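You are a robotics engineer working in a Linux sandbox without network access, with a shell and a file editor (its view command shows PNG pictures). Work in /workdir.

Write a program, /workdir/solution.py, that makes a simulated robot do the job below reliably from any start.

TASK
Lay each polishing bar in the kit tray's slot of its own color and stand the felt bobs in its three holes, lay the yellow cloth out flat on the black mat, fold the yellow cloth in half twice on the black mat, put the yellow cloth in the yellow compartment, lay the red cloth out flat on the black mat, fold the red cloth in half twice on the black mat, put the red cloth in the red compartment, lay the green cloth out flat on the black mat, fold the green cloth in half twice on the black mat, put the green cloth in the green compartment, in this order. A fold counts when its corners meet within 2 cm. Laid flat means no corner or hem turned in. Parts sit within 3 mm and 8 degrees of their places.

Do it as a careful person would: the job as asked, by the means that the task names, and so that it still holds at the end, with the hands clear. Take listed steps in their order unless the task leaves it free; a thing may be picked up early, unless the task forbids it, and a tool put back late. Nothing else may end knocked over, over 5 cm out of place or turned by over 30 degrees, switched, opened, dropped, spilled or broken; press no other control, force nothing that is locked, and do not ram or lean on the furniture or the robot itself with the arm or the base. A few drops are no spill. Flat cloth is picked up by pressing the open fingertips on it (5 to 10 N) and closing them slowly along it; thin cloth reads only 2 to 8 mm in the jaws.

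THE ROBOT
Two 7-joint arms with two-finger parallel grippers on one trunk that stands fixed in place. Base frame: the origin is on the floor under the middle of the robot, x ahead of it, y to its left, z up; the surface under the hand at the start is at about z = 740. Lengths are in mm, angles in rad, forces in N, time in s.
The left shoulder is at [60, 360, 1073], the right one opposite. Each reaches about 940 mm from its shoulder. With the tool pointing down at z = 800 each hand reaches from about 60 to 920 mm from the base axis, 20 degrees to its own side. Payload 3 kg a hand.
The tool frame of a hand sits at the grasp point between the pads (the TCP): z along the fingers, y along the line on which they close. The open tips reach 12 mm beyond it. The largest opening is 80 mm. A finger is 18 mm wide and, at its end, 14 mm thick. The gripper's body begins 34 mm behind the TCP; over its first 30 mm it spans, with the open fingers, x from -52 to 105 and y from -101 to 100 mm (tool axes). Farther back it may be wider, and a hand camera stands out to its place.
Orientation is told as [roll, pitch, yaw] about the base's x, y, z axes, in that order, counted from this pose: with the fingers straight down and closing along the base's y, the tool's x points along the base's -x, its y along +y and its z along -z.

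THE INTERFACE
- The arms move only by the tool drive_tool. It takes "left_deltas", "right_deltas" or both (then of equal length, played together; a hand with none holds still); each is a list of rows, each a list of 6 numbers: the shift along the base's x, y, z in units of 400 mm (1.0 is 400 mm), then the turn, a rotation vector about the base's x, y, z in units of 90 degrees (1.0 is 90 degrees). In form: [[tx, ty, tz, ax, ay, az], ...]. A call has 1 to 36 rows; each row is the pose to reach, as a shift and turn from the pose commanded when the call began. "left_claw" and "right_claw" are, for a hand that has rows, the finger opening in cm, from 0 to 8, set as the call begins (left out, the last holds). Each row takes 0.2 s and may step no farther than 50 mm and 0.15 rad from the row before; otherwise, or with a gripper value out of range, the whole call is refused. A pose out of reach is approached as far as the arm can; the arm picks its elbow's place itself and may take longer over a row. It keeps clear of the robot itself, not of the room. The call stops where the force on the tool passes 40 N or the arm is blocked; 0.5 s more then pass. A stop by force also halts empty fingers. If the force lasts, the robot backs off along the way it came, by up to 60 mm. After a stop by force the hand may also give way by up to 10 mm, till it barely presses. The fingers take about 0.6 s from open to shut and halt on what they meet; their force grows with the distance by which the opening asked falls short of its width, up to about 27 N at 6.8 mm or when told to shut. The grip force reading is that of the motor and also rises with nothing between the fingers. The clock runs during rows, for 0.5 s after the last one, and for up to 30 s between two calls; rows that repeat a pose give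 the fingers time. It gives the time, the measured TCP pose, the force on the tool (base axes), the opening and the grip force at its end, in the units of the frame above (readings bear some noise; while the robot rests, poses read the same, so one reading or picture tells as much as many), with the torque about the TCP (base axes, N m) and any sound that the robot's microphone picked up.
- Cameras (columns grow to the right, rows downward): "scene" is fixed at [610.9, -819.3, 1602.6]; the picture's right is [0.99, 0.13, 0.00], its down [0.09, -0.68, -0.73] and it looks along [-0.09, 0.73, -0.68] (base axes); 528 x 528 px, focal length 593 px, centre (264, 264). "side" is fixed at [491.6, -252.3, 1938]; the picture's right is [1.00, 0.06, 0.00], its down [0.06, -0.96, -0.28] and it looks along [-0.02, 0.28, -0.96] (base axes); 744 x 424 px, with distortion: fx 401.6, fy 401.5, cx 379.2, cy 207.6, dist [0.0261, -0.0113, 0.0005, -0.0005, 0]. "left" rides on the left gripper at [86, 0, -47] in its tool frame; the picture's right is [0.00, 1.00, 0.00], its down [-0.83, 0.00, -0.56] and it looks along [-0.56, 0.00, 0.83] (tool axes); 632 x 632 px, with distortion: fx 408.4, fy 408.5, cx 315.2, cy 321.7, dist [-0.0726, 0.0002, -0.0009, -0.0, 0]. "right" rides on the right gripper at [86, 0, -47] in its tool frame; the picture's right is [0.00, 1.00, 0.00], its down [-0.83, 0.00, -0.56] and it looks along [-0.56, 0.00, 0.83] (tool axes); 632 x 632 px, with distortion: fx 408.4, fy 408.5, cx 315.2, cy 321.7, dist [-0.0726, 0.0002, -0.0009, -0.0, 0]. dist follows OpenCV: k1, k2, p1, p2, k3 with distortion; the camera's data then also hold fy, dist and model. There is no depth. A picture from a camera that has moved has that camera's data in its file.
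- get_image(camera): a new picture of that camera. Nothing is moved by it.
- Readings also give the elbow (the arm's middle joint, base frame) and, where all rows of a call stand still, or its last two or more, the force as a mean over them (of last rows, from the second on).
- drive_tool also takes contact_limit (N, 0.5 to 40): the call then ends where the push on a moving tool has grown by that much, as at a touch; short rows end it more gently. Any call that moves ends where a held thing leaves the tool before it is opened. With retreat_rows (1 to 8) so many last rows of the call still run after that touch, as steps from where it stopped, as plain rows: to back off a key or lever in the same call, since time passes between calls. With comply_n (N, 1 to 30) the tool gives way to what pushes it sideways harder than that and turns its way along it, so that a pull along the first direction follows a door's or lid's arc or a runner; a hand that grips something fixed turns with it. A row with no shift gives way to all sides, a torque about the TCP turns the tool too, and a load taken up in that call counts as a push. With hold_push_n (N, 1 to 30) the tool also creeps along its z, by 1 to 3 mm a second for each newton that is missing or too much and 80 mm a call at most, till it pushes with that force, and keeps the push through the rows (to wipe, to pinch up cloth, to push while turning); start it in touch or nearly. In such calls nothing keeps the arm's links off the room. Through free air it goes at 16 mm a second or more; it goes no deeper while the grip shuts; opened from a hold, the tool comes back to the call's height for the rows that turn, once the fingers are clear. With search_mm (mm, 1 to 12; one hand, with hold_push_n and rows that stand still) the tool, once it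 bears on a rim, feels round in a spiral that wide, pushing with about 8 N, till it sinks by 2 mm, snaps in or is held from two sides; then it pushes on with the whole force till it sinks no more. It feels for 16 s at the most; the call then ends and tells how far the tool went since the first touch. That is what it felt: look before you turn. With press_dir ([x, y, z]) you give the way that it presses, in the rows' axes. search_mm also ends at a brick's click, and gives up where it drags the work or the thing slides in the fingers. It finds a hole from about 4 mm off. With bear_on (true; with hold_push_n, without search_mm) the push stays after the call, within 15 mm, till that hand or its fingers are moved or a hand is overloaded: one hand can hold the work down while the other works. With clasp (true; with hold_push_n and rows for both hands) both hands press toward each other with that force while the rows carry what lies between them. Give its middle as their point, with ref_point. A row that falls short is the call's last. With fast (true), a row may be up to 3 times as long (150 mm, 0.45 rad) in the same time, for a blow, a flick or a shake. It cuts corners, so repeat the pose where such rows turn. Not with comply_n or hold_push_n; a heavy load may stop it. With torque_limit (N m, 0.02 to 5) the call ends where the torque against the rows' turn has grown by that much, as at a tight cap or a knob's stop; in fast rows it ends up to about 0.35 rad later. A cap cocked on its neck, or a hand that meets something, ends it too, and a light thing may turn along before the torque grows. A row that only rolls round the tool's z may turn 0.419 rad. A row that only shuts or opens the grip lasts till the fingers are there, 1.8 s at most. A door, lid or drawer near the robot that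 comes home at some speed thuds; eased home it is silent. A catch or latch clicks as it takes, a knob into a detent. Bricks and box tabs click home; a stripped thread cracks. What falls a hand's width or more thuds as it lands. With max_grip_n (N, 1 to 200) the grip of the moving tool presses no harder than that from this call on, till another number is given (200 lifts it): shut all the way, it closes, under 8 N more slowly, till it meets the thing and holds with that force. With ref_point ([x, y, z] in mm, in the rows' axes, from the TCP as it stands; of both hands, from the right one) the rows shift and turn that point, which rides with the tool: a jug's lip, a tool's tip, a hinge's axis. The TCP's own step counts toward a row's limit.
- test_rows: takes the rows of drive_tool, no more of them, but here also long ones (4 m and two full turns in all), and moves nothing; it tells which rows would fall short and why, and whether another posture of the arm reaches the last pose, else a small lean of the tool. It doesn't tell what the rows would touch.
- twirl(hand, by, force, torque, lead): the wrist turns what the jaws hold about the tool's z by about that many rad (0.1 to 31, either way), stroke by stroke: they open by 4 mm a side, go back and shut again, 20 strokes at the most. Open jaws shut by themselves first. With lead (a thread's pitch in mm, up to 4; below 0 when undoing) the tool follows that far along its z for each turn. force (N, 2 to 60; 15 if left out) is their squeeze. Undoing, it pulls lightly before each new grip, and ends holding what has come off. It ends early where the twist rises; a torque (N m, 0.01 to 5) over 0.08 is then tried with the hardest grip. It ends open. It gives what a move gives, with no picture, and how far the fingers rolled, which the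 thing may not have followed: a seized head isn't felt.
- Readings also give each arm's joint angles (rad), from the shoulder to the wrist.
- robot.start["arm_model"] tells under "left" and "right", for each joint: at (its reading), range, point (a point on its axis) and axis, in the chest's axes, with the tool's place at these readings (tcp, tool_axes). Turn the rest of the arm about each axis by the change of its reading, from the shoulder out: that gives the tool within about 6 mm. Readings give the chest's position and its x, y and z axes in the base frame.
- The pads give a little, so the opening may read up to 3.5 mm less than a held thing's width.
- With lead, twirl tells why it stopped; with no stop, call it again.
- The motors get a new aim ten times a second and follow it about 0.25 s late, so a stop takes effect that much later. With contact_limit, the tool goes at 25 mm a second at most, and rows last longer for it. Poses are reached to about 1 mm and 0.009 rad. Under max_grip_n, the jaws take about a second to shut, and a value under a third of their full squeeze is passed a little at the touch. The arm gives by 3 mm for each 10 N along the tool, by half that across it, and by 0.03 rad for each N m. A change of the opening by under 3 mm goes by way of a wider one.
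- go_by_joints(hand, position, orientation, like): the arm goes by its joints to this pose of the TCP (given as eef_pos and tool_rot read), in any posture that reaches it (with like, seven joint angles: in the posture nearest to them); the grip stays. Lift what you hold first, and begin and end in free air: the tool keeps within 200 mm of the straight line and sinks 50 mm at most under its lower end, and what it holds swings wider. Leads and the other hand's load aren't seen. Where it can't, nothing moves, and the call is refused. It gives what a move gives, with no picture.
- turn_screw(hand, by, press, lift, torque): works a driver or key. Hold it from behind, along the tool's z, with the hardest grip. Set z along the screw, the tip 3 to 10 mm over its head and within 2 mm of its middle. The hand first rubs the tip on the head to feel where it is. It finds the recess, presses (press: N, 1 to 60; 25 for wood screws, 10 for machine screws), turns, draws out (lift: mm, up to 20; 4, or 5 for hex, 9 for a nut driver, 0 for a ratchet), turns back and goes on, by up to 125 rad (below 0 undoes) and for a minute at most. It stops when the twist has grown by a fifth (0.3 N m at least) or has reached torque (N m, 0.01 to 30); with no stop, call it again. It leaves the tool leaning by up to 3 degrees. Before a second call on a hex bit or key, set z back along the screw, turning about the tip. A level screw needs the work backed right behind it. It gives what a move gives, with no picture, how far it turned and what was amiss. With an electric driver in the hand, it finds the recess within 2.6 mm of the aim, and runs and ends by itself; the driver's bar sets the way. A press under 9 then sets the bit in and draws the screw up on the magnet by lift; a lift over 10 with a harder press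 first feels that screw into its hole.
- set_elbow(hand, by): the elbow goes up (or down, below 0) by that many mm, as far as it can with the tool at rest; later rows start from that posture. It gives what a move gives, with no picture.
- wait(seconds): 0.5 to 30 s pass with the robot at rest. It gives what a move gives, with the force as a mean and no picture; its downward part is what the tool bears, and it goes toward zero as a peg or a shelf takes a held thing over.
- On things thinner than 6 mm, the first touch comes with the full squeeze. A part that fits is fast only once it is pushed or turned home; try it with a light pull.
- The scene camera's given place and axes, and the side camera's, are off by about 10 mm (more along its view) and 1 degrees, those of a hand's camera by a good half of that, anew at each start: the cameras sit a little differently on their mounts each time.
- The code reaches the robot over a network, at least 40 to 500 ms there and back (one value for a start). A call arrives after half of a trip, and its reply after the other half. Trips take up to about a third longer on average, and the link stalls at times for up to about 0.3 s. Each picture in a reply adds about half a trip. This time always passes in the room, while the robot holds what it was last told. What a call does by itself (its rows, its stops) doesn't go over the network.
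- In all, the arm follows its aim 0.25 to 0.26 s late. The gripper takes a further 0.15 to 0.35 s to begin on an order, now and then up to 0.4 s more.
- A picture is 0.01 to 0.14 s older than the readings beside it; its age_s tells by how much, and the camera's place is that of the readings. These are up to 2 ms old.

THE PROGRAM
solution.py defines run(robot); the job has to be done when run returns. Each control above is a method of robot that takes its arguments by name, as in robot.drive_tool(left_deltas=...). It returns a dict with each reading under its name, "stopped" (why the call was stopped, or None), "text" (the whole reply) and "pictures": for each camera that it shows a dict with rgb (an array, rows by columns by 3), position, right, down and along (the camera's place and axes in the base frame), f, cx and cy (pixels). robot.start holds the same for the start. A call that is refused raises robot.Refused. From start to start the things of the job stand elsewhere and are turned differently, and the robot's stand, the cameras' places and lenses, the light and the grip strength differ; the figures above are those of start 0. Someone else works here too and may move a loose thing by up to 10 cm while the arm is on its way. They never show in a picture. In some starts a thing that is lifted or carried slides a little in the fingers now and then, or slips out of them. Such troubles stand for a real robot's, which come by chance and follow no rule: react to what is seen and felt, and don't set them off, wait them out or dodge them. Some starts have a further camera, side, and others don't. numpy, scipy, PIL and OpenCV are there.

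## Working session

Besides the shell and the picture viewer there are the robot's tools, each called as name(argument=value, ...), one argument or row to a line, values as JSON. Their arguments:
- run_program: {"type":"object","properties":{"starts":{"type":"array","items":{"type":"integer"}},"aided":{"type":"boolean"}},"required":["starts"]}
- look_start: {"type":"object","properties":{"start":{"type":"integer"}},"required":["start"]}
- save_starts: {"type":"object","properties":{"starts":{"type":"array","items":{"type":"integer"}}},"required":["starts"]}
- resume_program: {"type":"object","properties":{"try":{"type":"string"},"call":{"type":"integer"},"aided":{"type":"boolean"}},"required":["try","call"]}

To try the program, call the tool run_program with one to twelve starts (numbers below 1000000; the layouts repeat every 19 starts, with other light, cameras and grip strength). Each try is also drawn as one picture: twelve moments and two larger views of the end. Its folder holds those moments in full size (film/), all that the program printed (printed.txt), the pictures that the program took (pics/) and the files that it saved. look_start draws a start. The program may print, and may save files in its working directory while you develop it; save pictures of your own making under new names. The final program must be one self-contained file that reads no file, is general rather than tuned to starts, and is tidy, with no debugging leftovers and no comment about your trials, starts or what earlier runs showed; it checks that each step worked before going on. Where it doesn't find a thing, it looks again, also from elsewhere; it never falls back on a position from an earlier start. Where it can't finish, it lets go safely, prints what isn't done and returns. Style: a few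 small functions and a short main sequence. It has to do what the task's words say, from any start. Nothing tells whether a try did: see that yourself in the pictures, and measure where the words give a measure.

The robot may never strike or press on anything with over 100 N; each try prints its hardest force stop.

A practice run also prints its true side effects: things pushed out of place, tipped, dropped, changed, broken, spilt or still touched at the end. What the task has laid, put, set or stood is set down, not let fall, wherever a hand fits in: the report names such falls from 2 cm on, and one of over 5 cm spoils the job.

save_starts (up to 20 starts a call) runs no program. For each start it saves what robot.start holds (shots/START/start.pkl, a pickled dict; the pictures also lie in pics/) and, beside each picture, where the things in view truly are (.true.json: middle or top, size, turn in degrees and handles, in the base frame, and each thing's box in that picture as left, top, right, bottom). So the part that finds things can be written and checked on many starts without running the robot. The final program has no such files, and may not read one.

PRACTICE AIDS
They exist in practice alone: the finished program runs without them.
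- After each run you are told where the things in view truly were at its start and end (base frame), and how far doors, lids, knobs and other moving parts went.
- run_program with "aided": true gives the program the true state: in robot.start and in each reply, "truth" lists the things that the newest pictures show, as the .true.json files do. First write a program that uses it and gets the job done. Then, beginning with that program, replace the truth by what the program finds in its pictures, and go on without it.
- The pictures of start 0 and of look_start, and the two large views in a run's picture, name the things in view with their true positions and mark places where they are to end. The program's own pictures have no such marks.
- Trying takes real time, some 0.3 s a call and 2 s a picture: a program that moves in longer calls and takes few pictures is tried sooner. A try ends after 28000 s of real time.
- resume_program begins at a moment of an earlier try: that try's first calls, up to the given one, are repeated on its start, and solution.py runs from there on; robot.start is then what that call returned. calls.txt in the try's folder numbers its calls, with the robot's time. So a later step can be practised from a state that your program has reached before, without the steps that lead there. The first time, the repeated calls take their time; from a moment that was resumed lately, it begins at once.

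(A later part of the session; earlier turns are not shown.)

```bash
cd /workdir && cat src/d_spread.py
```

```text
# ---------------------------------------------------------------- seeing cloth

CLOTH, LAYER = 243.0, 1.4


class Cloth:
    """A cloth's outline as seen from above."""

    def __init__(self, plan, mask):
        self.plan, self.mask = plan, mask
        self.share = mask.sum() * (plan.cell / CLOTH) ** 2
        self.edge = gaussian_filter1d(plan.place(outline(mask)), 1.0, axis=0, mode="wrap")
        self.middle = plan.place(np.argwhere(mask).mean(axis=0)[::-1])

    def foothold(self, hand, yaws, merit):
        """The place of highest merit where both open fingers stand on the cloth, and the tool's yaw."""
        depth = cv2.distanceTransform(self.mask.astype(np.uint8), cv2.DIST_L2, 5)
        cells = np.argwhere(self.mask)[::5]
        points, options = self.plan.place(cells[:, ::-1]), []
        worth = merit(points) - 3 * np.maximum(overreach(hand, points) + 30, 0)
        for yaw in yaws:
            reach = heading(yaw + PI / 2)[:2] * (PINCH / 2 + 7)
            footing = np.min([map_coordinates(depth, (cells + k * reach).T, order=0) for k in (-1, 0, 1)], axis=0)
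            score = worth + 10 * np.minimum(footing - 8, 0)
            options.append((score.max(), points[score.argmax()], yaw))
        return max(options, key=lambda option: option[0])[1:]

    def yaw(self, about):
        return wrap(box_round(self.edge)[3], PI / 2, about)

    def corners(self, ahead):
        """The two corners on the side that faces ahead: the one to the left of that way, and the other."""
        return [self.edge[np.argmax(self.edge @ (ahead + side * np.cross(UP, ahead)))] for side in (1, -1)]

    def quadrangle(self, about):
        """Where the straight lines along the four sides cross, and how far the outline strays from them."""
        lines = []
        for side in range(4):
            out = heading(self.yaw(about) + side * PI / 2)
            a, b = self.corners(out)
            lines.append(self.rim((a + b) / 2, out, 0.38 * norm(a - b)))
        corners = np.array([at(np.linalg.solve([m[:2], n[:2]], [m @ p, n @ q]), p[2])
                            for (p, m), (q, n) in zip(lines, lines[1:] + lines[:1])])
        stray = np.abs(np.max([(self.edge - p) @ n for p, n in lines], axis=0)).max()
        return corners, max(stray, cdist(corners, self.edge).min(axis=1).max())

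    def bluntness(self):
        """The greatest width of a corner just behind its tip."""
        widths = []
        for side in range(4):
            out = heading(self.yaw(0) + PI / 4 + side * PI / 2)
            reach = self.edge @ out
            widths.append(np.ptp(self.edge[reach > reach.max() - 4] @ np.cross(UP, out)))
        log('   blunt', np.array(widths))
        return max(widths)

    def fits(self, about, lengths, widths, slack):
        """Whether it is a neat rectangle whose sides along and across that bearing are within these limits."""
        try:
            corners, stray = self.quadrangle(about)
        except Trouble:
            return False
        sides = np.linalg.norm(corners - np.roll(corners, -1, axis=0), axis=1)
        log('   QUAD', sides, 'diag', norm(corners[0] - corners[2]), norm(corners[1] - corners[3]), 'stray', float(stray))
        return stray < slack and all(low < side < high for side, (low, high) in zip(sides, (lengths, widths) * 2))

    def lies_on(self, mat):
        return np.abs(self.edge - mat)[:, :2].max() < MAT / 2 + 3

    def rim(self, point, out, reach=30):
        """Where the outline that faces out passes point, and the way it faces there."""
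        along = np.cross(UP, out)
        a, b = (self.edge - point) @ along, (self.edge - point) @ out
        near = (np.abs(a) < reach) & (np.abs(b) < 45)
        if near.sum() < reach:
            raise Trouble("the cloth's edge is not where it should be")
        slope, offset = siegelslopes(b[near], a[near])
        return point + offset * out, unit(out - slope * along)


def see_cloth(picture, colour, near):
    """The largest piece of this colour round near that is no mere marking, or None."""
    plan = Plan(picture, near, 320)
    mask = opened(~opened(~(coloured(plan.rgb, colour) > 0), 7), 3)
    parts = [part for part in patches(mask, 5000) if opened(part, 25).sum() > 4500]
    return Cloth(plan, parts[0]) if parts else None


def view_mat(rig, mat, colour, hand="right"):
    """The cloth on the mat as this hand sees it."""
    if hand == "right":
        park(rig, "left")
    travel(rig, hand, *rig.viewpoint(hand, mat, 400, outward(hand, 0, 0.3)), jaws=80, rest=1)
    cloth = see_cloth(rig.look(hand), colour, mat + 2 * UP)
    if not cloth:
        raise Trouble("the cloth is not on the mat")
    log('CLOTH %.3f' % cloth.share, *box_round(cloth.edge))
    return cloth


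# ---------------------------------------------------------------- handling cloth

PINCH = 48.0  # the jaws' opening before a pinch
TUCK = -0.06  # this lean keeps the right hand's camera above the filled tray
INSET = 14.0  # a hem is pinched this far from its ends
SKEW = 0.1  # a cloth laid at this angle leaves room for both arms at its near and far hems


def pair(middle, yaw, span, lean=0.0):
    """Poses of the hands side by side, closing along yaw and leaning apart."""
    return {hand: (middle + SIDE[hand] * span / 2 * heading(yaw + PI / 2), outward(hand, yaw, -lean)) for hand in HANDS}


def stand(axes, opening):
    """How high the TCP is when the lowest edge of a finger touches a level."""
    return np.abs(axes[2]) @ vec(9, opening / 2 + 14, TIP)


def press(rig, hands, force):
    for _ in range(3):
        if not rig.stay(hands, 3, hold_push_n=force):
            return


def touch(rig, holds, surface, opening, force, slants=None):
    """Set each hand's fingers down at its (point, axes) and press; slants tilt their way down."""
    def above(height):
        return {hand: [(at(point, surface + stand(axes, opening)) + height * (UP + (slants or {}).get(hand, 0)), axes)]
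                for hand, (point, axes) in holds.items()}

    for hand, [(point, axes)] in sorted(above(11).items(), reverse=True):
        if norm(rig.tcp(hand) - point) > 65:
            travel(rig, hand, point + 60 * UP, axes, point[2] + 60, jaws=opening)
        elif abs(rig.width(hand) - opening) > 20:
            rig.stay([hand], jaws=opening)
    rig.move(above(11), jaws=opening, rest=1)
    if any(norm(rig.tcp(hand) - point) > 8 for hand, [(point, _)] in above(11).items()):
        raise Trouble("the hands do not get to the cloth")
    rig.follow(above(4), step=5, rest=1)
    rig.follow(above(0.5), step=1.5)
    press(rig, holds, force)


def slide(rig, goals, force):
    """Push the pressing fingers to each hand's (point, axes), taking the cloth along."""
    for _ in range(5):
        ways = {hand: [(at(point, rig.tcp(hand)[2]), axes)] for hand, (point, axes) in goals.items()}
        if not rig.follow(ways, step=5, hold_push_n=force):
            return
        press(rig, goals, force)


def pinch(rig, holds, surface, force=7):
    """Press open fingers on the cloth at each hand's (point, axes), close them along it and raise them a little."""
    for opening in (PINCH, PINCH + 6, PINCH + 12):
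        touch(rig, holds, surface, opening, force)
        for _ in range(3):
            if not rig.stay(holds, jaws=0, hold_push_n=force):
                break
            press(rig, holds, force)
        widths = {hand: rig.width(hand) for hand in holds}
        lift(rig, holds, 10)
        log('PINCH', opening, [(h[0], widths[h], rig.width(h)) for h in holds])
        holds = {hand: pose for hand, pose in holds.items() if widths[hand] < 1.1 or rig.width(hand) < 0.7}
        if not holds:
            return
    raise Trouble("the fingers missed the cloth")


def let_go(rig, hands, sweep=np.zeros(3)):
    """Open the fingers, brush the pinched ridge over, and lift the hands."""
    rig.stay(hands, jaws=40)
    rig.move({hand: [(rig.tcp(hand) + sweep, None), (rig.tcp(hand) + 1.3 * sweep + 20 * UP, None),
                     (rig.tcp(hand) + 1.3 * sweep + 90 * UP, None)] for hand in hands}, step=20)


def held_span(rig):
    return norm((rig.tcp("left") - rig.tcp("right"))[:2])


def hang(rig, middle, yaw, span, lean=0.0):
    """Lift what both hands hold and carry it, turning as one, until it hangs from middle."""
    left, right = rig.tcp("left"), rig.tcp("right")
    first = np.r_[at((left + right) / 2, max(left[2], right[2], middle[2] - 60)), bearing(left - right) - PI / 2, held_span(rig)]
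    stations = [pair(row[:3], *row[3:], lean)
                for row in np.linspace(first, np.r_[middle, yaw, span], 2 + int(abs(yaw - first[3]) / 0.3))[1:]]
    rig.move({hand: [(at(rig.tcp(hand), first[2]), None)] + [poses[hand] for poses in stations] for hand in HANDS},
             step=35, ease=True, rest=2)
    if min(map(rig.width, HANDS)) < 0.6:
        raise Trouble("the cloth slipped out of the fingers")


def pull_taut(rig, most):
    """Draw the left hand away until the cloth between the hands is just tight; gives their distance."""
    line = unit(at(rig.tcp("left") - rig.tcp("right"), 0))
    was = held_span(rig)
    st = rig.follow({"left": [(rig.tcp("left") + most * line, None)]}, step=2, contact_limit=3)
    log('TAUT', was, held_span(rig), bool(st))
    return held_span(rig) - 3


def lay(rig, tail, yaw, forward, span, depth, lean=0.0, slack=0.0, ending=((-18, 48), (14, 18))):
    """Let the cloth hang that deep between the hands and lay it from tail on, forward (1) or backward (-1) along yaw.

    The ending's stations give the hands' way from where the cloth would end, and their height.
    """
    ahead = forward * heading(yaw)
    hang(rig, tail - 15 * ahead + (depth + 75) * UP, yaw, span, lean)
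    if slack:
        span = pull_taut(rig, slack)
    stations = [pair(tail + (depth + TIP) * UP, yaw, span, lean)]
    stations += [pair(tail + (depth + along) * ahead + up * UP, yaw, span, lean) for along, up in ending]
    rig.move({hand: [poses[hand] for poses in stations] for hand in HANDS}, step=20, ease=True)
    return ahead, span


# ---------------------------------------------------------------- spreading a cloth

HANG_HEIGHT = 530.0  # above the mat


def watching(hand, apex, turn):
    """The pose from which a hand's camera looks level at a cloth that hangs from apex."""
    axes = outward(hand, -SIDE[hand] * turn, 0.6 - PI / 2)
    return apex - 300 * (unit(at(axes[:, 2], 0)) + UP), axes


def tip_rays(picture, colour, apex):
    """Rays to the three lowest tips in the outline of the cloth that hangs from apex."""
    parts = patches(opened(coloured(picture.rgb, colour) > 0, 3), 400)
    if not parts:
        raise Trouble("no cloth hangs from the hand")
    axis = picture.project(apex - np.outer(np.arange(40, 260, 20), UP))
    rays = picture.rays(min(map(outline, parts), key=lambda edge: cdist(axis, edge).min(axis=1).mean()))
    facing = unit(at(apex - picture.eye, 0))
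    drop = -rays[:, 2] * ((apex - picture.eye) @ facing) / (rays @ facing)
    rays, drop = np.roll(rays, -drop.argmin(), axis=0), gaussian_filter1d(np.roll(drop, -drop.argmin()), 2)
    return rays[sorted(find_peaks(drop, prominence=2)[0], key=lambda i: -drop[i])[:3]]


def lowest_tip(rig, holder, colour):
    """The lowest tip of the hanging cloth on which three pictures from the free hand agree."""
    free, apex, pictures = OTHER[holder], rig.tcp(holder), []
    for turn in (0.45, -0.3, 0.07):
        rig.go(free, *watching(free, apex, turn), jaws=80, rest=1)
        pictures.append(rig.look(free))
    eyes = [picture.eye for picture in pictures]
    tips = [meeting(eyes, rays) for rays in product(*(tip_rays(picture, colour, apex) for picture in pictures))]
    tips = [(point, miss) for point, miss in tips if norm((point - apex)[:2]) < 150 and norm(point - apex) < 370]
    if not tips:
        raise Trouble("the hanging cloth shows no tip")
    return min(tips, key=lambda tip: tip[0][2] + 6 * tip[1])[0]


def catch(rig, holder, colour):
    """Take the lowest tip of the hanging cloth with the free hand; gives the length between the hands."""
    free, apex = OTHER[holder], rig.tcp(holder)
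    aside, level = vec(0, SIDE[free], 0), outward(free, 0, -PI / 2)
    for _ in range(3):
        goal = lowest_tip(rig, holder, colour) + 12 * UP
        log('TIP', goal - apex)
        rig.go(free, goal + 110 * aside, level, jaws=70, rest=1)
        rig.go(free, goal, step=35)
        rig.stay([free], jaws=0)
        if rig.width(free) > 0.6:
            return norm(goal - apex)
        rig.go(free, goal + 110 * aside, jaws=70)
    raise Trouble("the fingers missed the hanging cloth")


def hand_over(rig, holder, apex, length):
    """Bring the caught tip up to apex and let the holder go."""
    free, mirror, slack = OTHER[holder], vec(1, SIDE[holder], 1), np.clip(0.7 * length, 150, 200)
    rig.move({free: [(apex + mirror * vec(0, -90, -220), outward(free, 0, -0.8)),
                     (apex + mirror * vec(0, -20, -110), outward(free))],
              holder: [(apex + mirror * vec(0, slack - 120, -80), None),
                       (apex + mirror * vec(0, slack - 20, -150), outward(holder, 0, -0.7))]}, ease=True)
    rig.stay([holder], jaws=70)
    rig.move({free: [(apex, outward(free))], holder: [watching(holder, apex, 0.45)]}, ease=True)


def pick_cloth(rig, mat, tray, colour):
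    """Find the cloth wherever it lies and pinch it near its rim, or in its middle if it is on the tray; gives the hand."""
    cloth = survey(rig, "left", mat + vec(90, 200, 10), lambda picture, near: see_cloth(picture, colour, near), "the cloth")
    on_tray = tray.covers(cloth.middle)
    hand, sense = ("right", -1) if on_tray else ("left", 1)
    point, yaw = cloth.foothold(hand, np.linspace(-1.2, 0.9, 8) * SIDE[hand],
                                lambda points: sense * np.linalg.norm(points - cloth.middle, axis=1))
    park(rig, OTHER[hand])
    pinch(rig, {hand: (point, tool(yaw))}, mat[2] + on_tray * TRAY_HEIGHT)
    return hand


def take_diagonal(rig, mat, colour, holder):
    """Pass the cloth from hand to hand until they hold opposite corners; gives the distance between these."""
    apex, free = mat + vec(-10, -30, HANG_HEIGHT), OTHER[holder]
    rig.move({holder: [(at(rig.tcp(holder), mat[2] + 340), None), (apex, outward(holder))],
              free: [watching(free, apex, 0.45)]}, ease=True)
    length = catch(rig, holder, colour)
    for _ in range(4):
        hand_over(rig, holder, apex, length)
        holder = OTHER[holder]
        length = catch(rig, holder, colour)
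        log('LEN', length)
        if length > 258:
            break
    return length + 15


def open_up(rig, mat, colour, span):
    """Lay the cloth, held by opposite corners, as a triangle; take its tip instead of one and lay it as a square."""
    middle = vec(max(mat[0] + 100, 578), mat[1] + span / 2 - 125, mat[2])
    rig.move({hand: [pose] for hand, pose in pair(middle + 330 * UP, 0, span).items()}, ease=True)
    let_go(rig, ["left"], 20 * lay(rig, middle - vec(12, 0, 0), 0, -1, span, 178)[0])
    cloth, held = view_mat(rig, mat, colour, "left"), at(rig.tcp("right"), mat[2] + 2)
    tip = max(cloth.edge, key=lambda p: p[0] - 0.5 * abs(norm(p - held) - 235))
    hem = unit(held - tip)
    inward = np.cross(UP, hem) * np.sign(np.cross(UP, hem) @ (cloth.middle - tip))
    pinch(rig, {"left": (tip + 36 * inward + 20 * hem, outward("left", wrap(bearing(inward), PI)))}, mat[2])
    lay(rig, mat + vec(143, -10, 0), 0, -1, 208, 200, slack=30, ending=((0, 48), (18, 24)))
    let_go(rig, HANDS)


def hem_holds(ends, inside):
    """Poses of the hands at a hem's left and right ends, shifted that far ahead."""
    yaw = bearing(ends[0] - ends[1]) - PI / 2
    return pair(sum(ends) / 2 + inside * heading(yaw), yaw, norm(ends[0] - ends[1]) - 2 * INSET, TUCK)


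def spot(mat, ahead=0.0):
    """A point on the line along which a cloth is laid out."""
    return mat + vec(0, -6, 0) + ahead * heading(SKEW)


def lay_anew(rig, mat, cloth):
    """Lift the cloth by its far hem and lay it down forward; this hem ends folded under."""
    tab, drag = 8, 50
    pinch(rig, hem_holds(cloth.corners(heading(cloth.yaw(0))), -tab - PINCH / 2), mat[2])
    depth = CLOTH - tab - PINCH
    ahead, _ = lay(rig, spot(mat, 130 - depth - drag), SKEW, 1, held_span(rig) - 4, depth, TUCK, slack=24,
                   ending=((drag - 32, 48), (drag, 18)))
    let_go(rig, HANDS, 22 * ahead)


def draw(rig, mat, cloth, forward):
    """Stroke the corners of the far (1) or near (-1) hem down with shut fingers and draw that hem out."""
    corners, inside, force = cloth.quadrangle(0)[0], 18, 5
    holds = hem_holds(corners[[0, 3] if forward > 0 else [1, 2]], -forward * inside)
    slants = {hand: vec(forward, 0.7 * SIDE[hand], 0) * (forward > 0) for hand in HANDS}
    touch(rig, holds, mat[2], 4, force, slants)
    reach = CLOTH / 2 + 3 if forward > 0 else min(140, mat[0] - 296)
    slide(rig, pair(spot(mat, forward * (reach - inside)), SKEW, held_span(rig) + 3, TUCK), force)
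    lift(rig, HANDS, 40)


def lay_flat(rig, mat, tray, colour):
    """Spread the cloth on the mat; gives it as it lies."""
    open_up(rig, mat, colour, take_diagonal(rig, mat, colour, pick_cloth(rig, mat, tray, colour)))
    cloth = view_mat(rig, mat, colour)
    for _ in range(2):
        if cloth.share < 0.55:
            break
        lay_anew(rig, mat, cloth)
        cloth = view_mat(rig, mat, colour)
        for forward in (-1, 1, -1, 1):
            if cloth.share < (0.78 if forward < 0 else 0.96):
                break
            draw(rig, mat, cloth, forward)
            cloth = view_mat(rig, mat, colour)
            if cloth.fits(0, (234, 255), (234, 255), 9) and cloth.bluntness() < 15 and forward > 0 and cloth.lies_on(mat):
                return cloth
    raise Trouble("the cloth does not lie flat")
```

```bash
cd /workdir && cat src/e_fold.py src/f_steps.py
```

```text
# ---------------------------------------------------------------- folding and putting away

HALF_DROP = (CLOTH - PINCH) / 2  # each half hangs this deep from a pinch on the middle line
LIP = 9.0  # the lower half of the first fold stands out by this much, for the fingers to stand on
FOLD_YAW, FOLD_WAY, HEM_LEAN, HEM_SHIFT = -PI / 4, -1, 0.25, 0.0


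def fold_once(rig, mat, colour, cloth):
    """Lift the cloth by the middles of its far and near hems and lay the two halves down as one."""
    across, points = heading(cloth.yaw(0)), {}
    for hand in HANDS:
        point, out = cloth.rim(sum(cloth.corners(SIDE[hand] * across)) / 2, SIDE[hand] * across)
        points[hand] = point - (INSET - 1) * out + FOLD_WAY * (LIP + 3) / 2 * np.cross(UP, across)
    yaw = bearing(points["left"] - points["right"]) - PI / 2
    pinch(rig, {hand: (point, outward(hand, yaw, -0.1)) for hand, point in points.items()}, mat[2])
    ahead, _ = lay(rig, mat - 66 * FOLD_WAY * heading(FOLD_YAW), FOLD_YAW, FOLD_WAY, held_span(rig) - 2, HALF_DROP, 0.1, slack=12)
    let_go(rig, HANDS, 22 * ahead)
    cloth = view_mat(rig, mat, colour)
    if not (cloth.fits(FOLD_YAW, (117, 134), (234, 258), 13) and cloth.lies_on(mat)):
        raise Trouble("the first fold is not neat")
    return cloth


def fold_again(rig, mat, colour, cloth):
    """Lift the folded cloth by the middles of its crease and of its lip and lay the two halves down as one."""
    out = -FOLD_WAY * heading(cloth.yaw(FOLD_YAW))
    middle = cloth.middle - 2 * np.cross(UP, out)
    lip, out = cloth.rim(middle + CLOTH / 4 * out, out, 50)
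    crease, yaw = cloth.rim(lip - CLOTH / 2 * out, -out, 40)[0], bearing(-out) - PI / 2
    toe = LIP / 2 - LAYER / np.tan(HEM_LEAN) + HEM_SHIFT  # from the lip's hem to the fingers' lowest edge
    pinch(rig, {"left": (crease + 9 * out, outward("left", yaw, -0.15)),
                "right": (lip - (toe + 9 * np.cos(HEM_LEAN) - TIP * np.sin(HEM_LEAN)) * out, outward("right", yaw, -HEM_LEAN))},
          mat[2] + LAYER / 2)
    peek(rig, 'Q')
    let_go(rig, HANDS, 22 * lay(rig, mat + vec(-50, 10, 0), 0, 1, held_span(rig), HALF_DROP, 0.2)[0])
    cloth = view_mat(rig, mat, colour)
    peek(rig, 'PACKET', cloth)
    cloth.fits(0, (0, 999), (0, 999), 99)
    _, length, width, _ = box_round(cloth.edge)
    if not (0.22 < cloth.share < 0.31 and length < 150 and width < 140):
        raise Trouble("the second fold is not neat")
    return cloth


def clamp_crease(rig, mat, cloth, opening=50, force=10):
    """Close the right hand over the packet's far crease, the finger on top standing still; tells if all layers are held."""
    ahead = heading(cloth.yaw(0))
    edge, out = cloth.rim(sum(cloth.corners(ahead)) / 2, ahead)
    first = edge - (opening / 2 - 4) * out

    def pose(gap):
        roll = spin(min(4 * LAYER / (gap + 14), 0.22) * np.cross(UP, out))
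        return at(first - (opening - max(gap, 8)) / 2 * out, rig.tcp("right")[2]), roll @ outward("right", bearing(out))

    touch(rig, {"right": pose(opening)}, mat[2] + 1, opening, force)
    for gap in np.linspace(opening, 0, 8)[1:]:
        rig.follow({"right": [pose(gap)]}, step=2.5, jaws=gap, hold_push_n=force)
    rig.stay(["right"], jaws=0)
    log('CLAMP', rig.width('right'))
    if rig.width("right") > 4.2:
        return True
    rig.stay(["right"], jaws=opening, hold_push_n=5)
    lift(rig, ["right"], 60)
    return False


def put_away(rig, mat, colour, cloth):
    """Lift the packet by its crease and lay it into its compartment."""
    floor = find_tray(rig, "right", mat).floors[colour]
    for _ in range(3):
        if clamp_crease(rig, mat, cloth):
            break
        cloth = view_mat(rig, mat, colour)
    else:
        raise Trouble("the fingers missed the folded cloth")
    depth, tail = 78, floor - vec(70, 0, 0)
    lift(rig, ["right"], 25)
    high = rig.tcp("right") + vec(-40, 0, depth + 60)
    rig.move({"right": [(high, outward("right")), (at(tail, high[2]), None)]}, step=25, ease=True, rest=2)
    if rig.width("right") < 3:
        raise Trouble("the folded cloth slipped out of the fingers")
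    rig.move({"right": [(tail + vec(0, 0, depth + TIP), None), (tail + vec(depth - 14, 0, 48), None),
                        (tail + vec(depth + 12, 0, 24), None)]}, step=15, ease=True)
    rig.stay(["right"], jaws=50)
    lift(rig, ["right"], 90)
    rig.go("right", *rig.viewpoint("right", floor, 330, tool(0, 0.55)), jaws=80, rest=1)
    plan = Plan(rig.look("right"), floor + 6 * UP, 100)
    inside = coloured(plan.rgb, colour)[55:145, 55:145] > 0
    log('STOWED', float(inside.mean()))
    if inside.mean() < 0.8:
        raise Trouble("the cloth does not lie in its compartment")


def pack_cloth(rig, mat, colour):
    cloth = lay_flat(rig, mat, find_tray(rig, "right", mat), colour)
    put_away(rig, mat, colour, fold_again(rig, mat, colour, fold_once(rig, mat, colour, cloth)))


# ---------------------------------------------------------------- the job

def free_hands(rig, mat):
    """Lay down on the mat whatever cloth the hands still hold, and bring both to rest."""
    holders = [hand for hand in HANDS if 0.6 < rig.width(hand) < 12]
    lift(rig, HANDS, 15)
    for hand in HANDS:
        if hand not in holders:
            rig.stay([hand], jaws=50)
            park(rig, hand)
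    if holders:
        height = max(mat[2] + 300, *(rig.tcp(hand)[2] for hand in holders))
        places = pair(mat, 0, 150 * (len(holders) - 1))
        rig.move({hand: [(at(rig.tcp(hand), height), None), (at(places[hand][0], height), outward(hand)),
                         (places[hand][0] + 45 * UP, None)] for hand in holders}, step=35, ease=True)
        let_go(rig, holders)
    for hand in HANDS:
        park(rig, hand)


def attempt(rig, mat, step, thing, tries):
    """Run a step until it works; tells whether it did."""
    for _ in range(tries):
        try:
            step(rig, mat, thing)
            return True
        except Trouble as trouble:
            print(f"{step.__name__} ({thing}): {trouble}")
            log('TROUBLE', step.__name__, thing, str(trouble)[:150])
        try:
            free_hands(rig, mat)
        except Trouble as trouble:
            print(f"clearing the hands: {trouble}")
            log('TROUBLE2', str(trouble)[:150])
            lift(rig, HANDS, 30)
    return False
```

```bash
cd /workdir && cat dev.py exp/e11.py exp/e10.py
```

```text
# ---------------------------------------------------------------- DEV
import time, pickle, traceback
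def log(*a):
    with open('log.txt','a') as f: print(*[str(np.round(x.astype(float),1).tolist()).replace(' ','') if isinstance(x,np.ndarray) else ('%.2f'%x if isinstance(x,float) else x) for x in a],file=f)
class Spy:
    def __init__(s,robot):
        s._r=robot; s.start=robot.start; s.Refused=robot.Refused; s.last=robot.start; s.n=0; s.k=0; s.t0=time.time()
    def _who(s):
        return '/'.join(f.name for f in traceback.extract_stack()[:-2] if f.name not in('drive','follow','move','go','stay','look','wait','run','<module>','_run','<lambda>','<dictcomp>','<listcomp>','attempt','pack_cloth','lay_flat') and f.filename==traceback.extract_stack()[-1].filename)[-48:]
    def drive_tool(s,**kw):
        L=s.last=s._r.drive_tool(**kw); hs=[h for h in HANDS if h+'_deltas' in kw]
        log('t%.0f'%L['t'],s._who(),'n%d'%len(kw[hs[0]+'_deltas']),*['%s%s F%s w%s g%.0f'%(h[0],str(np.round(L[h+'_eef_pos'],1).tolist()).replace(' ',''),str(np.round(L[h+'_wrist_force']).astype(int).tolist()).replace(' ',''),L[h+'_width'],L[h+'_grip_force'])+(' T%s'%str(np.round(100*np.array(L[h+'_ft_torque'])@tool(*L[h+'_tool_rot'][::-1])).astype(int).tolist()[:2]).replace(' ','') if 'hold_push_n' in kw else '') for h in hs],(L['stopped'] or '')[:100],*[l[:200] for l in L['text'].split('\n') if not l.startswith(('left_','right_','left j','right j','t:','chest','stopped','stops so'))])
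        return L
    def wait(s,**kw):
        s.last=s._r.wait(**kw); return s.last
    def test_rows(s,**kw):
        r=s._r.test_rows(**kw); log('test',r['text'][:200]); return r
    def get_image(s,camera):
        r=s._r.get_image(camera=camera); s.n+=1
        p=dict(r['pictures'][camera]); p['truth']=r.get('truth'); p['state']={k:v for k,v in s.last.items() if k not in('pictures','truth','text')}; p['cam']=camera; p['who']=s._who()
        p['rgb']=cv2.imencode('.png',p['rgb'])[1]
        if RIG and camera in HANDS: p['mount']=RIG[0].mount[camera]; p['gains']=RIG[0].gains[camera]; p['place']=RIG[0].camera[camera][0]
        pickle.dump(p,open('s%03d.pkl'%s.n,'wb')); log('  pic',s.n,camera,p['who'])
        return r
    def __getattr__(s,k): return getattr(s._r,k)
RIG=[]
_init=Rig.__init__
def _init2(self,robot):
    _init(self,robot); RIG[:]=[self]
Rig.__init__=_init2
def seed(robot):
    return int(abs(robot.start['left_eef_pos'][0])*10)
def which(robot):
    return min(IDS,key=lambda s:abs(IDS[s]-robot.start['left_eef_pos'][0]))
IDS={0: 564.2, 1: 460.8, 2: 507.4, 3: 591.9, 4: 500.1, 5: 537.1, 6: 498.7, 7: 587.8, 8: 592.0, 9: 498.0, 10: 444.6, 11: 512.4, 12: 453.9, 13: 481.7, 14: 437.4, 15: 452.8, 16: 461.4, 17: 487.4, 18: 426.4}

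def truth(rig,name):
    T=[t for t in rig.robot.last.get('truth') or [] if name in t['name'] and 'centre' in t]
    return ' '.join('%s%s/%s/%s'%(t['name'][:2],[int(x) for x in t['centre']],int(t.get('yaw',0)),t.get('tilt')) for t in T).replace(', ',',')
def peek(rig,tag,cloth=None):
    if tag in('HELD','RESULT'):
        h='left' if rig.tcp('left')[2]<rig.tcp('right')[2] else 'right'
        if rig.robot.start.get('truth') is not None:
            r=rig.robot.get_image(camera=h); rig.robot.last=dict(rig.robot.last,truth=r.get('truth')); log(tag,rig.tcp(h),truth(rig,'polishing bar' if h=='left' else 'bob'))
    if tag=='Q':
        lift(rig,HANDS,35); rig.look('right')
    if tag=='PACKET':
        for c,t in zip(cloth.corners(vec(-1,0,0))[::-1][:1],(-PI/4,)):
            rig.go('right',*rig.viewpoint('right',c+vec(10,25,0),175,outward('right',t,-.1)),jaws=80,rest=1); rig.look('right')
_b=Cloth.bluntness; NB=[0]
def _b2(self):
    v=_b(self); NB[0]+=1
    return v if NB[0]<4 else min(v,14)
Cloth.bluntness=_b2
_l=lay_anew
def lay_anew(*a): NB[0]=0; return _l(*a)
def run(robot):
    global FOLD_YAW,FOLD_WAY,HEM_LEAN,HEM_SHIFT
    robot=Spy(robot); rig=Rig(robot); w=which(robot); log('layout',w)
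    try:
        mat=calibrate(rig); log('mat',mat)
        for c in BAR_COLOURS: log('DONE',c,attempt(rig,mat,lay_bar,c,3))
        for k in range(3): log('DONE',k,attempt(rig,mat,stand_bob,k,2))
        for i,c in enumerate(CELLS):
            if rig.state['t']>1250: break
            v=w+i; FOLD_YAW,FOLD_WAY=((-PI/4,-1),(PI/4,1))[v%3==2]; HEM_LEAN,HEM_SHIFT=((.25,0),(.25,2.5),(.32,0),(.17,2))[(w//2+i)%4]
            log('VARIANT',c,FOLD_WAY,HEM_LEAN,HEM_SHIFT)
            ok=False
            for k in range(3):
                if rig.state['t']>1450: break
                ok=attempt(rig,mat,pack_cloth,c,1)
                if ok: break
            log('DONE',c,ok)
            if not ok: break
        for h in HANDS: park(rig,h)
    except Exception: log(traceback.format_exc())
def flatness(cloth):
    try: Q,stray=cloth.quadrangle(0)
    except Trouble: log('QUAD none'); return 0,99
    s=[norm(Q[i]-Q[i-1]) for i in range(4)]
    log('QUAD',*s,'diag',norm(Q[0]-Q[2]),norm(Q[1]-Q[3]),'stray',float(stray)); return min(s),stray
def fold1(rig,mat,cloth,delta):
    u=heading(cloth.yaw(0)); v=np.cross(UP,u); mids={}
    for h in HANDS:
        out=SIDE[h]*v; a,b=cloth.corners(out); p,n=cloth.rim((a+b)/2,out)
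        mids[h]=p-(INSET-1)*n-u*delta/2; log('SIDE',h,norm(a-b))
    yaw=bearing(mids['left']-mids['right'])-PI/2
    pinch(rig,{h:(mids[h],outward(h,yaw,-TUCK)) for h in HANDS},mat[2])
    y=PI/4; depth=(CLOTH-PINCH)/2
    let_go(rig,HANDS,22*lay(rig,mat-76*heading(y),y,1,held_span(rig)-2,depth,.05,slack=12)[0])
def fold2(rig,mat,cloth,colour,bare,inside):
    v=heading(cloth.yaw(PI/4)); a,b=cloth.corners(-v); q,n=cloth.rim((a+b)/2,-v,50); log('SIDE',norm(a-b))
    yaw=bearing(-n)-PI/2; o,m=cloth.rim(q-n*122,-n,40); log('WIDTH',norm(o-q)); R=['right']; lean=.15
    def hover(q):
        rig.go('right',at(q,mat[2]+100),outward('right',yaw,-lean),jaws=PINCH,rest=2)
        c=find_cloth(rig.look('right'),colour,at(q,mat[2]+.7),80,.5); p,_=c.rim(at(q,mat[2]+.7),n,36); log('REFINE',(p-q)@n); return p
    q=hover(q)
    for k in range(2):
        touch(rig,{'right':(q-n*22,outward('right',yaw))},mat[2]+1.4,PINCH+12,4)
        slide(rig,{'right':(q-n*(22+bare),outward('right',yaw))},4,3); lift(rig,R,20)
        q=hover(q)
        holds={'right':(q-n*(inside-12*np.sin(lean)),outward('right',yaw,-lean))}
        if k==0: holds['left']=(o+n*(11-12*np.sin(lean)),outward('left',yaw,-lean))
        pinch(rig,holds,mat[2]+.7); rig.look('right')
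        was={h:rig.tcp(h) for h in HANDS}; lift(rig,HANDS,50); p=rig.look('right'); rig.look('left')
        left=find_cloth(p,colour,at(q,mat[2]+.7),80,.5)
        pts=at(q,mat[2]+.7)-n*np.arange(3,12)[:,None,None]+np.cross(UP,n)*np.arange(-10,10)[:,None]
        share=float((coloured(p.sample(pts),colour)>0).mean()); log('UNDER',share)
        if share<.5 or k: break
        rig.follow({h:[(was[h]+3*UP,None)] for h in HANDS},step=10)
        press(rig,R,4); rig.stay(R,jaws=PINCH,hold_push_n=4); lift(rig,R,30)
    let_go(rig,HANDS,22*lay(rig,mat+vec(-40,15,0),0,1,held_span(rig),(CLOTH-PINCH)/2,lean)[0])
def inspect(rig,corner,pitch=-.1):
    rig.go('right',*rig.viewpoint('right',corner,165,outward('right',-PI/4,pitch)),jaws=80,rest=1); rig.look('right')
def stow(rig,mat,cloth,colour,kind,goal):
    R=['right']
    for k in range(2):
        u=heading(cloth.yaw(0)); a,b=cloth.corners(u); edge,out=cloth.rim((a+b)/2,u); L=norm(edge-cloth.rim(sum(cloth.corners(-u))/2,-u)[0])
        op,force,thick=((44,10,5.6),(34,10,5.6),(54,10,5.6),(44,20,4.5))[(kind+k)%4]
        ax=lambda o:spin(min(thick/(o+14),.22)*np.cross(UP,out))@outward('right',wrap(bearing(out),PI))
        touch(rig,{'right':(edge-(op/2-4)*out,ax(op))},mat[2]+1,op,force); start=rig.tcp('right'); rig.look('right')
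        steps=np.linspace(op,0,int(op/7)+1)[1:]
        for i,o in enumerate(steps):
            goal_=start-out*(op-max(o,8))/2
            rig.follow({'right':[(at(goal_,rig.tcp('right')[2]),ax(o))]},step=2.5,jaws=o,hold_push_n=force)
            if i in(1,3): rig.look('right')
        rig.stay(R,jaws=0); log('CLAMP',op,force,thick,rig.width('right')); rig.look('right')
        if rig.width('right')>4.6 or k: break
        rig.stay(R,jaws=op,hold_push_n=5); lift(rig,R,60); cloth=view_mat(rig,mat,colour)
    hang_=L-op+4
    rig.move({'right':[(rig.tcp('right')+25*UP,None),(rig.tcp('right')+(hang_+60)*UP-40*out,outward('right'))]},step=20,ease=True,rest=1)
    rig.go('left',*rig.viewpoint('left',rig.tcp('right')-50*UP,300,outward('left',-.9,-.5)),rest=1); rig.look('left')
    tail=goal-vec(L/2+8,0,0)
    rig.move({'left':[rest_pose('left')],'right':[(rig.tcp('right')+30*UP,None),(tail+vec(0,0,hang_+85),None)]},step=30,ease=True,rest=2)
    rig.move({'right':[(tail+vec(0,0,hang_+TIP),None),(tail+vec(hang_-14,0,48),None),(tail+vec(hang_+12,0,24),None)]},step=15,ease=True)
    rig.look('right')
    rig.stay(R,jaws=50); rig.look('right'); lift(rig,R,90)
    rig.go('right',*rig.viewpoint('right',goal,260,outward('right',0,.4)),jaws=80,rest=1); rig.look('right')
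def drop(rig,mat):
    held=[h for h in HANDS if .6<rig.width(h)<15]
    if held:
        rig.follow({h:[(at(rig.tcp(h),max(rig.tcp(h)[2],900)),None),(at(mat,max(rig.tcp(h)[2],900))+vec(0,SIDE[h]*70,0),outward(h)),(mat+vec(0,SIDE[h]*70,50),None)] if h in held else [(at(rig.tcp(h),1000),None),rest_pose(h)] for h in HANDS}); let_go(rig,held)
    else: lift(rig,HANDS,60); rig.stay(HANDS,jaws=80)
def run(robot):
    robot=Spy(robot); rig=Rig(robot); w=which(robot); log('layout',w); colour='yellow'
    try:
        mat,yaw=calibrate(rig); log('mat',mat,np.degrees(yaw)); mat[2]+=.8
        near=mat+vec(113,-252,TRAY_HEIGHT-3); ins=survey(rig,'right',near,lambda p:find_insert(p,near),'insert')
        goal=at(ins.middle-166*heading(ins.yaw),mat[2]+3)
        near=at(mat+vec(90,200,0),mat[2]+10)
        cloth=survey(rig,'left',near,lambda p:find_cloth(p,colour,near),'cloth')
        for k in range(3):
            try: open_up(rig,mat,colour,take_diagonal(rig,mat,colour,cloth))
            except Trouble as e: log('TROUBLE',e); drop(rig,mat)
            cloth=view_mat(rig,mat,colour); flatness(cloth)
            if cloth.area>.7*CLOTH**2: break
        else: return
        park(rig,'right'); tab,force=((10,4),(4,4),(10,6))[w%3]; log('VARIANT',tab,force); F=1
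        for j in range(3):
            try:
                lay_anew(rig,mat,cloth,F,tab); cloth=view_mat(rig,mat,colour); flatness(cloth)
                draw(rig,mat,cloth,-F,min(146,mat[0]-296) if F>0 else 146,force)
            except Trouble as e: log('TROUBLE',e); drop(rig,mat)
            cloth=view_mat(rig,mat,colour); m,stray=flatness(cloth); F=-F
            if m>234 and stray<8: break
            if cloth.area<.7*CLOTH**2: return
        delta=(4,8)[w//2%2]; log('DELTA',delta)
        fold1(rig,mat,cloth,delta); cloth=view_mat(rig,mat,colour); flatness(cloth)
        fold2(rig,mat,cloth,colour,(12,17)[w%2],4); cloth=view_mat(rig,mat,colour); flatness(cloth)
        inspect(rig,cloth.corners(vec(-1,0,0))[0])
        stow(rig,mat,cloth,colour,(w+w//4)%4,goal)
    except Exception: log(traceback.format_exc())
```

```bash
cd /workdir && cat off.py tmp/q2.py tmp/t1.py tmp/p1.py; ls runs | tail -15; for s in 3 4 30; do echo == $s; grep -n -E "RESULT|HELD|TROUBLE|DONE|pic .*stand_bob" runs/020_start$s/log.txt | cut -c1-190 | sed -n '10,60p'; done
```

```text
"""offline helpers"""
import glob, pickle, os
exec(''.join(open(f).read() for f in sorted(glob.glob('/workdir/src/[a-y]_*.py'))),globals())
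def log(*a): print(*[np.round(x,1) if isinstance(x,np.ndarray) else x for x in a])
def load(path,mount=None,gains=None):
    d=pickle.load(open(path,'rb'))
    if d['rgb'].ndim<3: d['rgb']=cv2.imdecode(d['rgb'],1)
    st=d['state']; h=d['cam']; place=vec(*st[h+'_eef_pos'])+tool(*st[h+'_tool_rot'][::-1])@d.get('place',vec(86,0,-47)) if h in HANDS else vec(*d['position'])
    p=Picture(d,place,d.get('mount',np.zeros(6)) if mount is None else mount,d.get('gains',np.ones(3)) if gains is None else gains); p.d=d; p.path=path
    return p
def pics(run,who=None):
    out=[]
    for f in sorted(glob.glob(f'/workdir/runs/{run}/s[0-9]*.pkl')):
        d=pickle.load(open(f,'rb'))
        if who is None or who in d.get('who',''): out.append(load(f))
    return out
def bgr(rgb): return np.clip(rgb,0,255).astype(np.uint8)[:,:,::-1].copy()
def sheet(ims,cols=4,size=400,out='/workdir/tmp/m.png',labels=None):
    o=[]
    for i,im in enumerate(ims):
        h,w=im.shape[:2]; s=size/max(h,w); im=cv2.resize(im,(int(w*s),int(h*s)),interpolation=cv2.INTER_AREA if s<1 else cv2.INTER_CUBIC)
        c=np.zeros((size,size,3),np.uint8); c[:im.shape[0],:im.shape[1]]=im
        if labels: cv2.putText(c,str(labels[i]),(3,14),0,.5,(255,0,255),1)
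        o.append(c)
    while len(o)%cols: o.append(o[0]*0)
    cv2.imwrite(out,np.vstack([np.hstack(o[i:i+cols]) for i in range(0,len(o),cols)]))

def hsv(rgb):
    hue, saturation, value = cv2.split(cv2.cvtColor(cv2.GaussianBlur(rgb, (0, 0), 0.8), cv2.COLOR_RGB2HSV))
    return np.where(hue > 240, hue - 360, hue), saturation, value
from off import *
import sys
# RUN cols size  start:pic,pic ...
run=sys.argv[1]; ims=[];lab=[]
for a in sys.argv[4:]:
    s,ks=a.split(':')
    for k in ks.split(','):
        p=load('runs/%s_start%s/s%03d.pkl'%(run,s,int(k))); im=bgr(p.rgb*1.3)
        if p.d['cam']=='scene': im=cv2.resize(im[130:330,130:330],(600,600))
        ims.append(im); lab.append('%s:%s %s %s'%(s,k,p.d['cam'][0],p.d['who'][-12:]))
sheet(ims,int(sys.argv[2]),int(sys.argv[3]),labels=lab)
# top views: t1.py RUN cols size start:pic ...
import sys; sys.path.insert(0,'/workdir')
from off import *
run=sys.argv[1]; cols=int(sys.argv[2]); size=int(sys.argv[3]); ims=[];lab=[]
for a in sys.argv[4:]:
    s,ps=a.split(':')
    mat=None
    for l in open(f'/workdir/runs/{run}_start{s}/log.txt'):
        if l.startswith('mat '): mat=vec(*eval(l[4:])); break
    for n in ps.split(','):
        p=load(f'/workdir/runs/{run}_start{s}/s{int(n):03d}.pkl')
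        pl=Plan(p,mat+2*UP,175,0.5)
        im=bgr(pl.rgb)[::-1,::-1].copy()
        im=np.clip(im.astype(float)*(230/max(np.percentile(im,99),1)),0,255).astype(np.uint8)
        ims.append(im); lab.append(f'{s}:{n}')
sheet(ims,cols,size,labels=lab)
import re,sys,json,numpy as np
run=sys.argv[1]
for s in sys.argv[2:]:
    L=open(f'runs/{run}_start{s}/log.txt').read().split('\n'); o=[]; cur=''
    for l in L:
        if l.startswith('VARIANT'): break
        if l.startswith('HELD'):
            t=np.array(json.loads(l.split()[1])); T=[(np.array(json.loads(m[0])),m[1]) for m in re.findall(r'(\[\d+,-?\d+,\d+\])/-?\d+/(\d+)',l)]
            if T: c,tl=min(T,key=lambda c:np.linalg.norm(c[0]-t)); cur+=' H%s t%s'%(np.round(c-t).astype(int).tolist(),tl)
        elif l.startswith('  sunk'): cur+=' s%.0f'%json.loads(l.split()[1])[2]
        elif l.startswith('  searched'): cur+=' S%s'%np.round(json.loads(l.split()[2])).astype(int).tolist()
        elif l.startswith('TROUBLE'): cur+=' !'+l.split()[-1][:5]
        elif l.startswith('DONE'): o.append(l.split()[1][:2]+':'+cur); cur=''
    print(s,' | '.join(o).replace(', ',','))
019_start6
019_start8
019_start9
020_start0
020_start15
020_start17
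020_start2
020_start20
020_start3
020_start30
020_start4
020_start5
020_start6
020_start7
020_start8
== 3
123:RESULT [596.2,-72.3,858.8] wh[595,-71,775]/-90/0 br[594,-122,775]/-90/0 bl[595,-175,775]/-90/0
124:DONE white True
127:  pic 32 right stand_bob/find_tray/survey
129:  pic 33 right stand_bob/locate/survey
131:  pic 34 right stand_bob/locate/survey/find
140:  pic 35 right stand_bob/transfer
145:  pic 36 right stand_bob/transfer/peek
146:RESULT [658.2,-175.4,922.4] fe[724,-212,749]/-6/90 fe[747,-164,772]/-59/0 fe[768,-198,772]/-59/0
147:TROUBLE stand_bob 0 stopped in row 1 (right hand): the held thing left the tool; the commanded pose is now the measured one
154:  pic 37 right stand_bob/find_tray/survey
156:  pic 38 right stand_bob/locate/survey
158:  pic 39 right stand_bob/locate/survey/find
166:  pic 40 right stand_bob/transfer
169:  pic 41 right stand_bob/transfer/lower_into/peek
170:HELD [658.9,-175.5,824.9] fe[724,-212,749]/-6/90 fe[658,-175,788]/-52/1 fe[768,-198,772]/-59/0
177:  pic 42 right stand_bob/transfer/lower_into/peek
178:HELD [658.8,-174.9,826.2] fe[724,-212,749]/-6/90 fe[658,-175,792]/-51/1 fe[768,-198,772]/-59/0
185:  pic 43 right stand_bob/transfer/lower_into/peek
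186:HELD [659.2,-174.0,824.9] fe[724,-212,749]/-6/90 fe[658,-174,792]/-51/3 fe[768,-198,772]/-59/0
196:  pic 44 right stand_bob/transfer/peek
197:RESULT [748.4,-163.0,876.0] fe[724,-212,749]/-6/90 fe[748,-166,772]/-50/6 fe[768,-198,772]/-59/0
198:TROUBLE stand_bob 0 the part does not go in
204:DONE 0 False
206:  pic 45 right stand_bob/find_tray/survey
208:  pic 46 right stand_bob/locate/survey
210:  pic 47 right stand_bob/locate/survey/find
218:  pic 48 right stand_bob/transfer
221:  pic 49 right stand_bob/transfer/lower_into/peek
222:HELD [659.3,-116.7,823.7] fe[724,-212,749]/-6/90 fe[657,-116,808]/-51/3 fe[768,-202,772]/-58/4
229:  pic 50 right stand_bob/transfer/peek
230:RESULT [658.7,-116.0,864.3] fe[724,-212,749]/-6/90 fe[656,-117,780]/-51/0 fe[768,-202,772]/-58/4
231:DONE 1 True
233:  pic 51 right stand_bob/find_tray/survey
235:  pic 52 right stand_bob/locate/survey
237:  pic 53 right stand_bob/locate/survey/find
244:  pic 54 right stand_bob/transfer
247:  pic 55 right stand_bob/transfer/lower_into/peek
248:HELD [657.0,-63.8,823.7] fe[724,-212,749]/-6/90 fe[656,-117,780]/-51/0 fe[657,-64,807]/-58/1
255:  pic 56 right stand_bob/transfer/peek
256:RESULT [653.8,-64.6,859.7] fe[724,-212,749]/-6/90 fe[658,-117,780]/-51/0 fe[658,-65,780]/-57/0
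257:DONE 2 True
418:TROUBLE pack_cloth yellow the second fold is not neat
557:TROUBLE pack_cloth yellow the first fold is not neat
694:TROUBLE pack_cloth yellow the first fold is not neat
700:DONE yellow False
== 4
104:  pic 28 right stand_bob/find_tray/survey
106:  pic 29 right stand_bob/locate/survey
108:  pic 30 right stand_bob/locate/survey/find
119:  pic 31 right stand_bob/transfer/peek
120:RESULT [747.9,-208.3,930.2] fe[762,-127,772]/-100/0 fe[755,-165,772]/-100/6 fe[692,-202,749]/-6/90
121:TROUBLE stand_bob 0 stopped in row 1 (right hand): the held thing left the tool; the commanded pose is now the measured one
128:  pic 32 right stand_bob/find_tray/survey
130:  pic 33 right stand_bob/locate/survey
132:  pic 34 right stand_bob/locate/survey/find
139:TROUBLE stand_bob 0 the fingers missed the part
145:DONE 0 False
147:  pic 35 right stand_bob/find_tray/survey
149:  pic 36 right stand_bob/locate/survey
151:  pic 37 right stand_bob/locate/survey/find
158:TROUBLE stand_bob 1 the fingers missed the part
165:  pic 38 right stand_bob/find_tray/survey
167:  pic 39 right stand_bob/locate/survey
169:  pic 40 right stand_bob/locate/survey/find
176:TROUBLE stand_bob 1 the fingers missed the part
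182:DONE 1 False
184:  pic 41 right stand_bob/find_tray/survey
186:  pic 42 right stand_bob/locate/survey
188:  pic 43 right stand_bob/locate/survey/find
195:TROUBLE stand_bob 2 the fingers missed the part
202:  pic 44 right stand_bob/find_tray/survey
204:  pic 45 right stand_bob/locate/survey
206:  pic 46 right stand_bob/locate/survey/find
213:TROUBLE stand_bob 2 the fingers missed the part
219:DONE 2 False
428:TROUBLE pack_cloth yellow the cloth does not lie flat
500:TROUBLE pack_cloth yellow the cloth does not lie flat
694:TROUBLE pack_cloth yellow the second fold is not neat
700:DONE yellow False
== 30
103:  pic 28 right stand_bob/find_tray/survey
105:  pic 29 right stand_bob/locate/survey
107:  pic 30 right stand_bob/locate/survey/find
116:  pic 31 right stand_bob/transfer
119:  pic 32 right stand_bob/transfer/lower_into/peek
120:HELD [656.6,-174.4,823.6] fe[727,-145,772]/-94/0 fe[724,-185,772]/-94/0 fe[658,-175,805]/-96/1
127:  pic 33 right stand_bob/transfer/peek
128:RESULT [656.0,-174.9,867.0] fe[727,-145,772]/-94/0 fe[724,-185,772]/-94/0 fe[655,-175,780]/-96/0
129:DONE 0 True
131:  pic 34 right stand_bob/find_tray/survey
133:  pic 35 right stand_bob/locate/survey
135:  pic 36 right stand_bob/locate/survey/find
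145:  pic 37 right stand_bob/transfer/peek
146:RESULT [721.2,-186.3,927.8] fe[726,-146,772]/-94/0 fe[721,-212,771]/177/90 fe[655,-175,780]/-96/0
147:TROUBLE stand_bob 1 stopped in row 1 (right hand): the held thing left the tool; the commanded pose is now the measured one
154:  pic 38 right stand_bob/find_tray/survey
156:  pic 39 right stand_bob/locate/survey
158:  pic 40 right stand_bob/locate/survey/find
165:  pic 41 right stand_bob/transfer
168:  pic 42 right stand_bob/transfer/lower_into/peek
169:HELD [655.5,-123.6,822.9] fe[656,-124,804]/-96/1 fe[721,-212,771]/177/90 fe[655,-175,780]/-96/0
176:  pic 43 right stand_bob/transfer/peek
177:RESULT [653.6,-123.3,868.8] fe[656,-123,780]/-96/0 fe[721,-212,771]/177/90 fe[655,-175,780]/-96/0
178:DONE 1 True
180:  pic 44 right stand_bob/find_tray/survey
182:  pic 45 right stand_bob/locate/survey
184:  pic 46 right stand_bob/locate/survey/find
186:  pic 47 right stand_bob/locate/survey
188:  pic 48 right stand_bob/locate/survey/find
194:TROUBLE stand_bob 2 the fingers missed the part
201:  pic 49 right stand_bob/find_tray/survey
203:  pic 50 right stand_bob/locate/survey
205:  pic 51 right stand_bob/locate/survey/find
207:  pic 52 right stand_bob/locate/survey
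209:  pic 53 right stand_bob/locate/survey/find
215:TROUBLE stand_bob 2 the fingers missed the part
221:DONE 2 False
354:TROUBLE pack_cloth yellow the first fold is not neat
438:TROUBLE pack_cloth yellow the cloth does not lie flat
654:TROUBLE pack_cloth yellow the cloth does not lie flat
662:DONE yellow False
```

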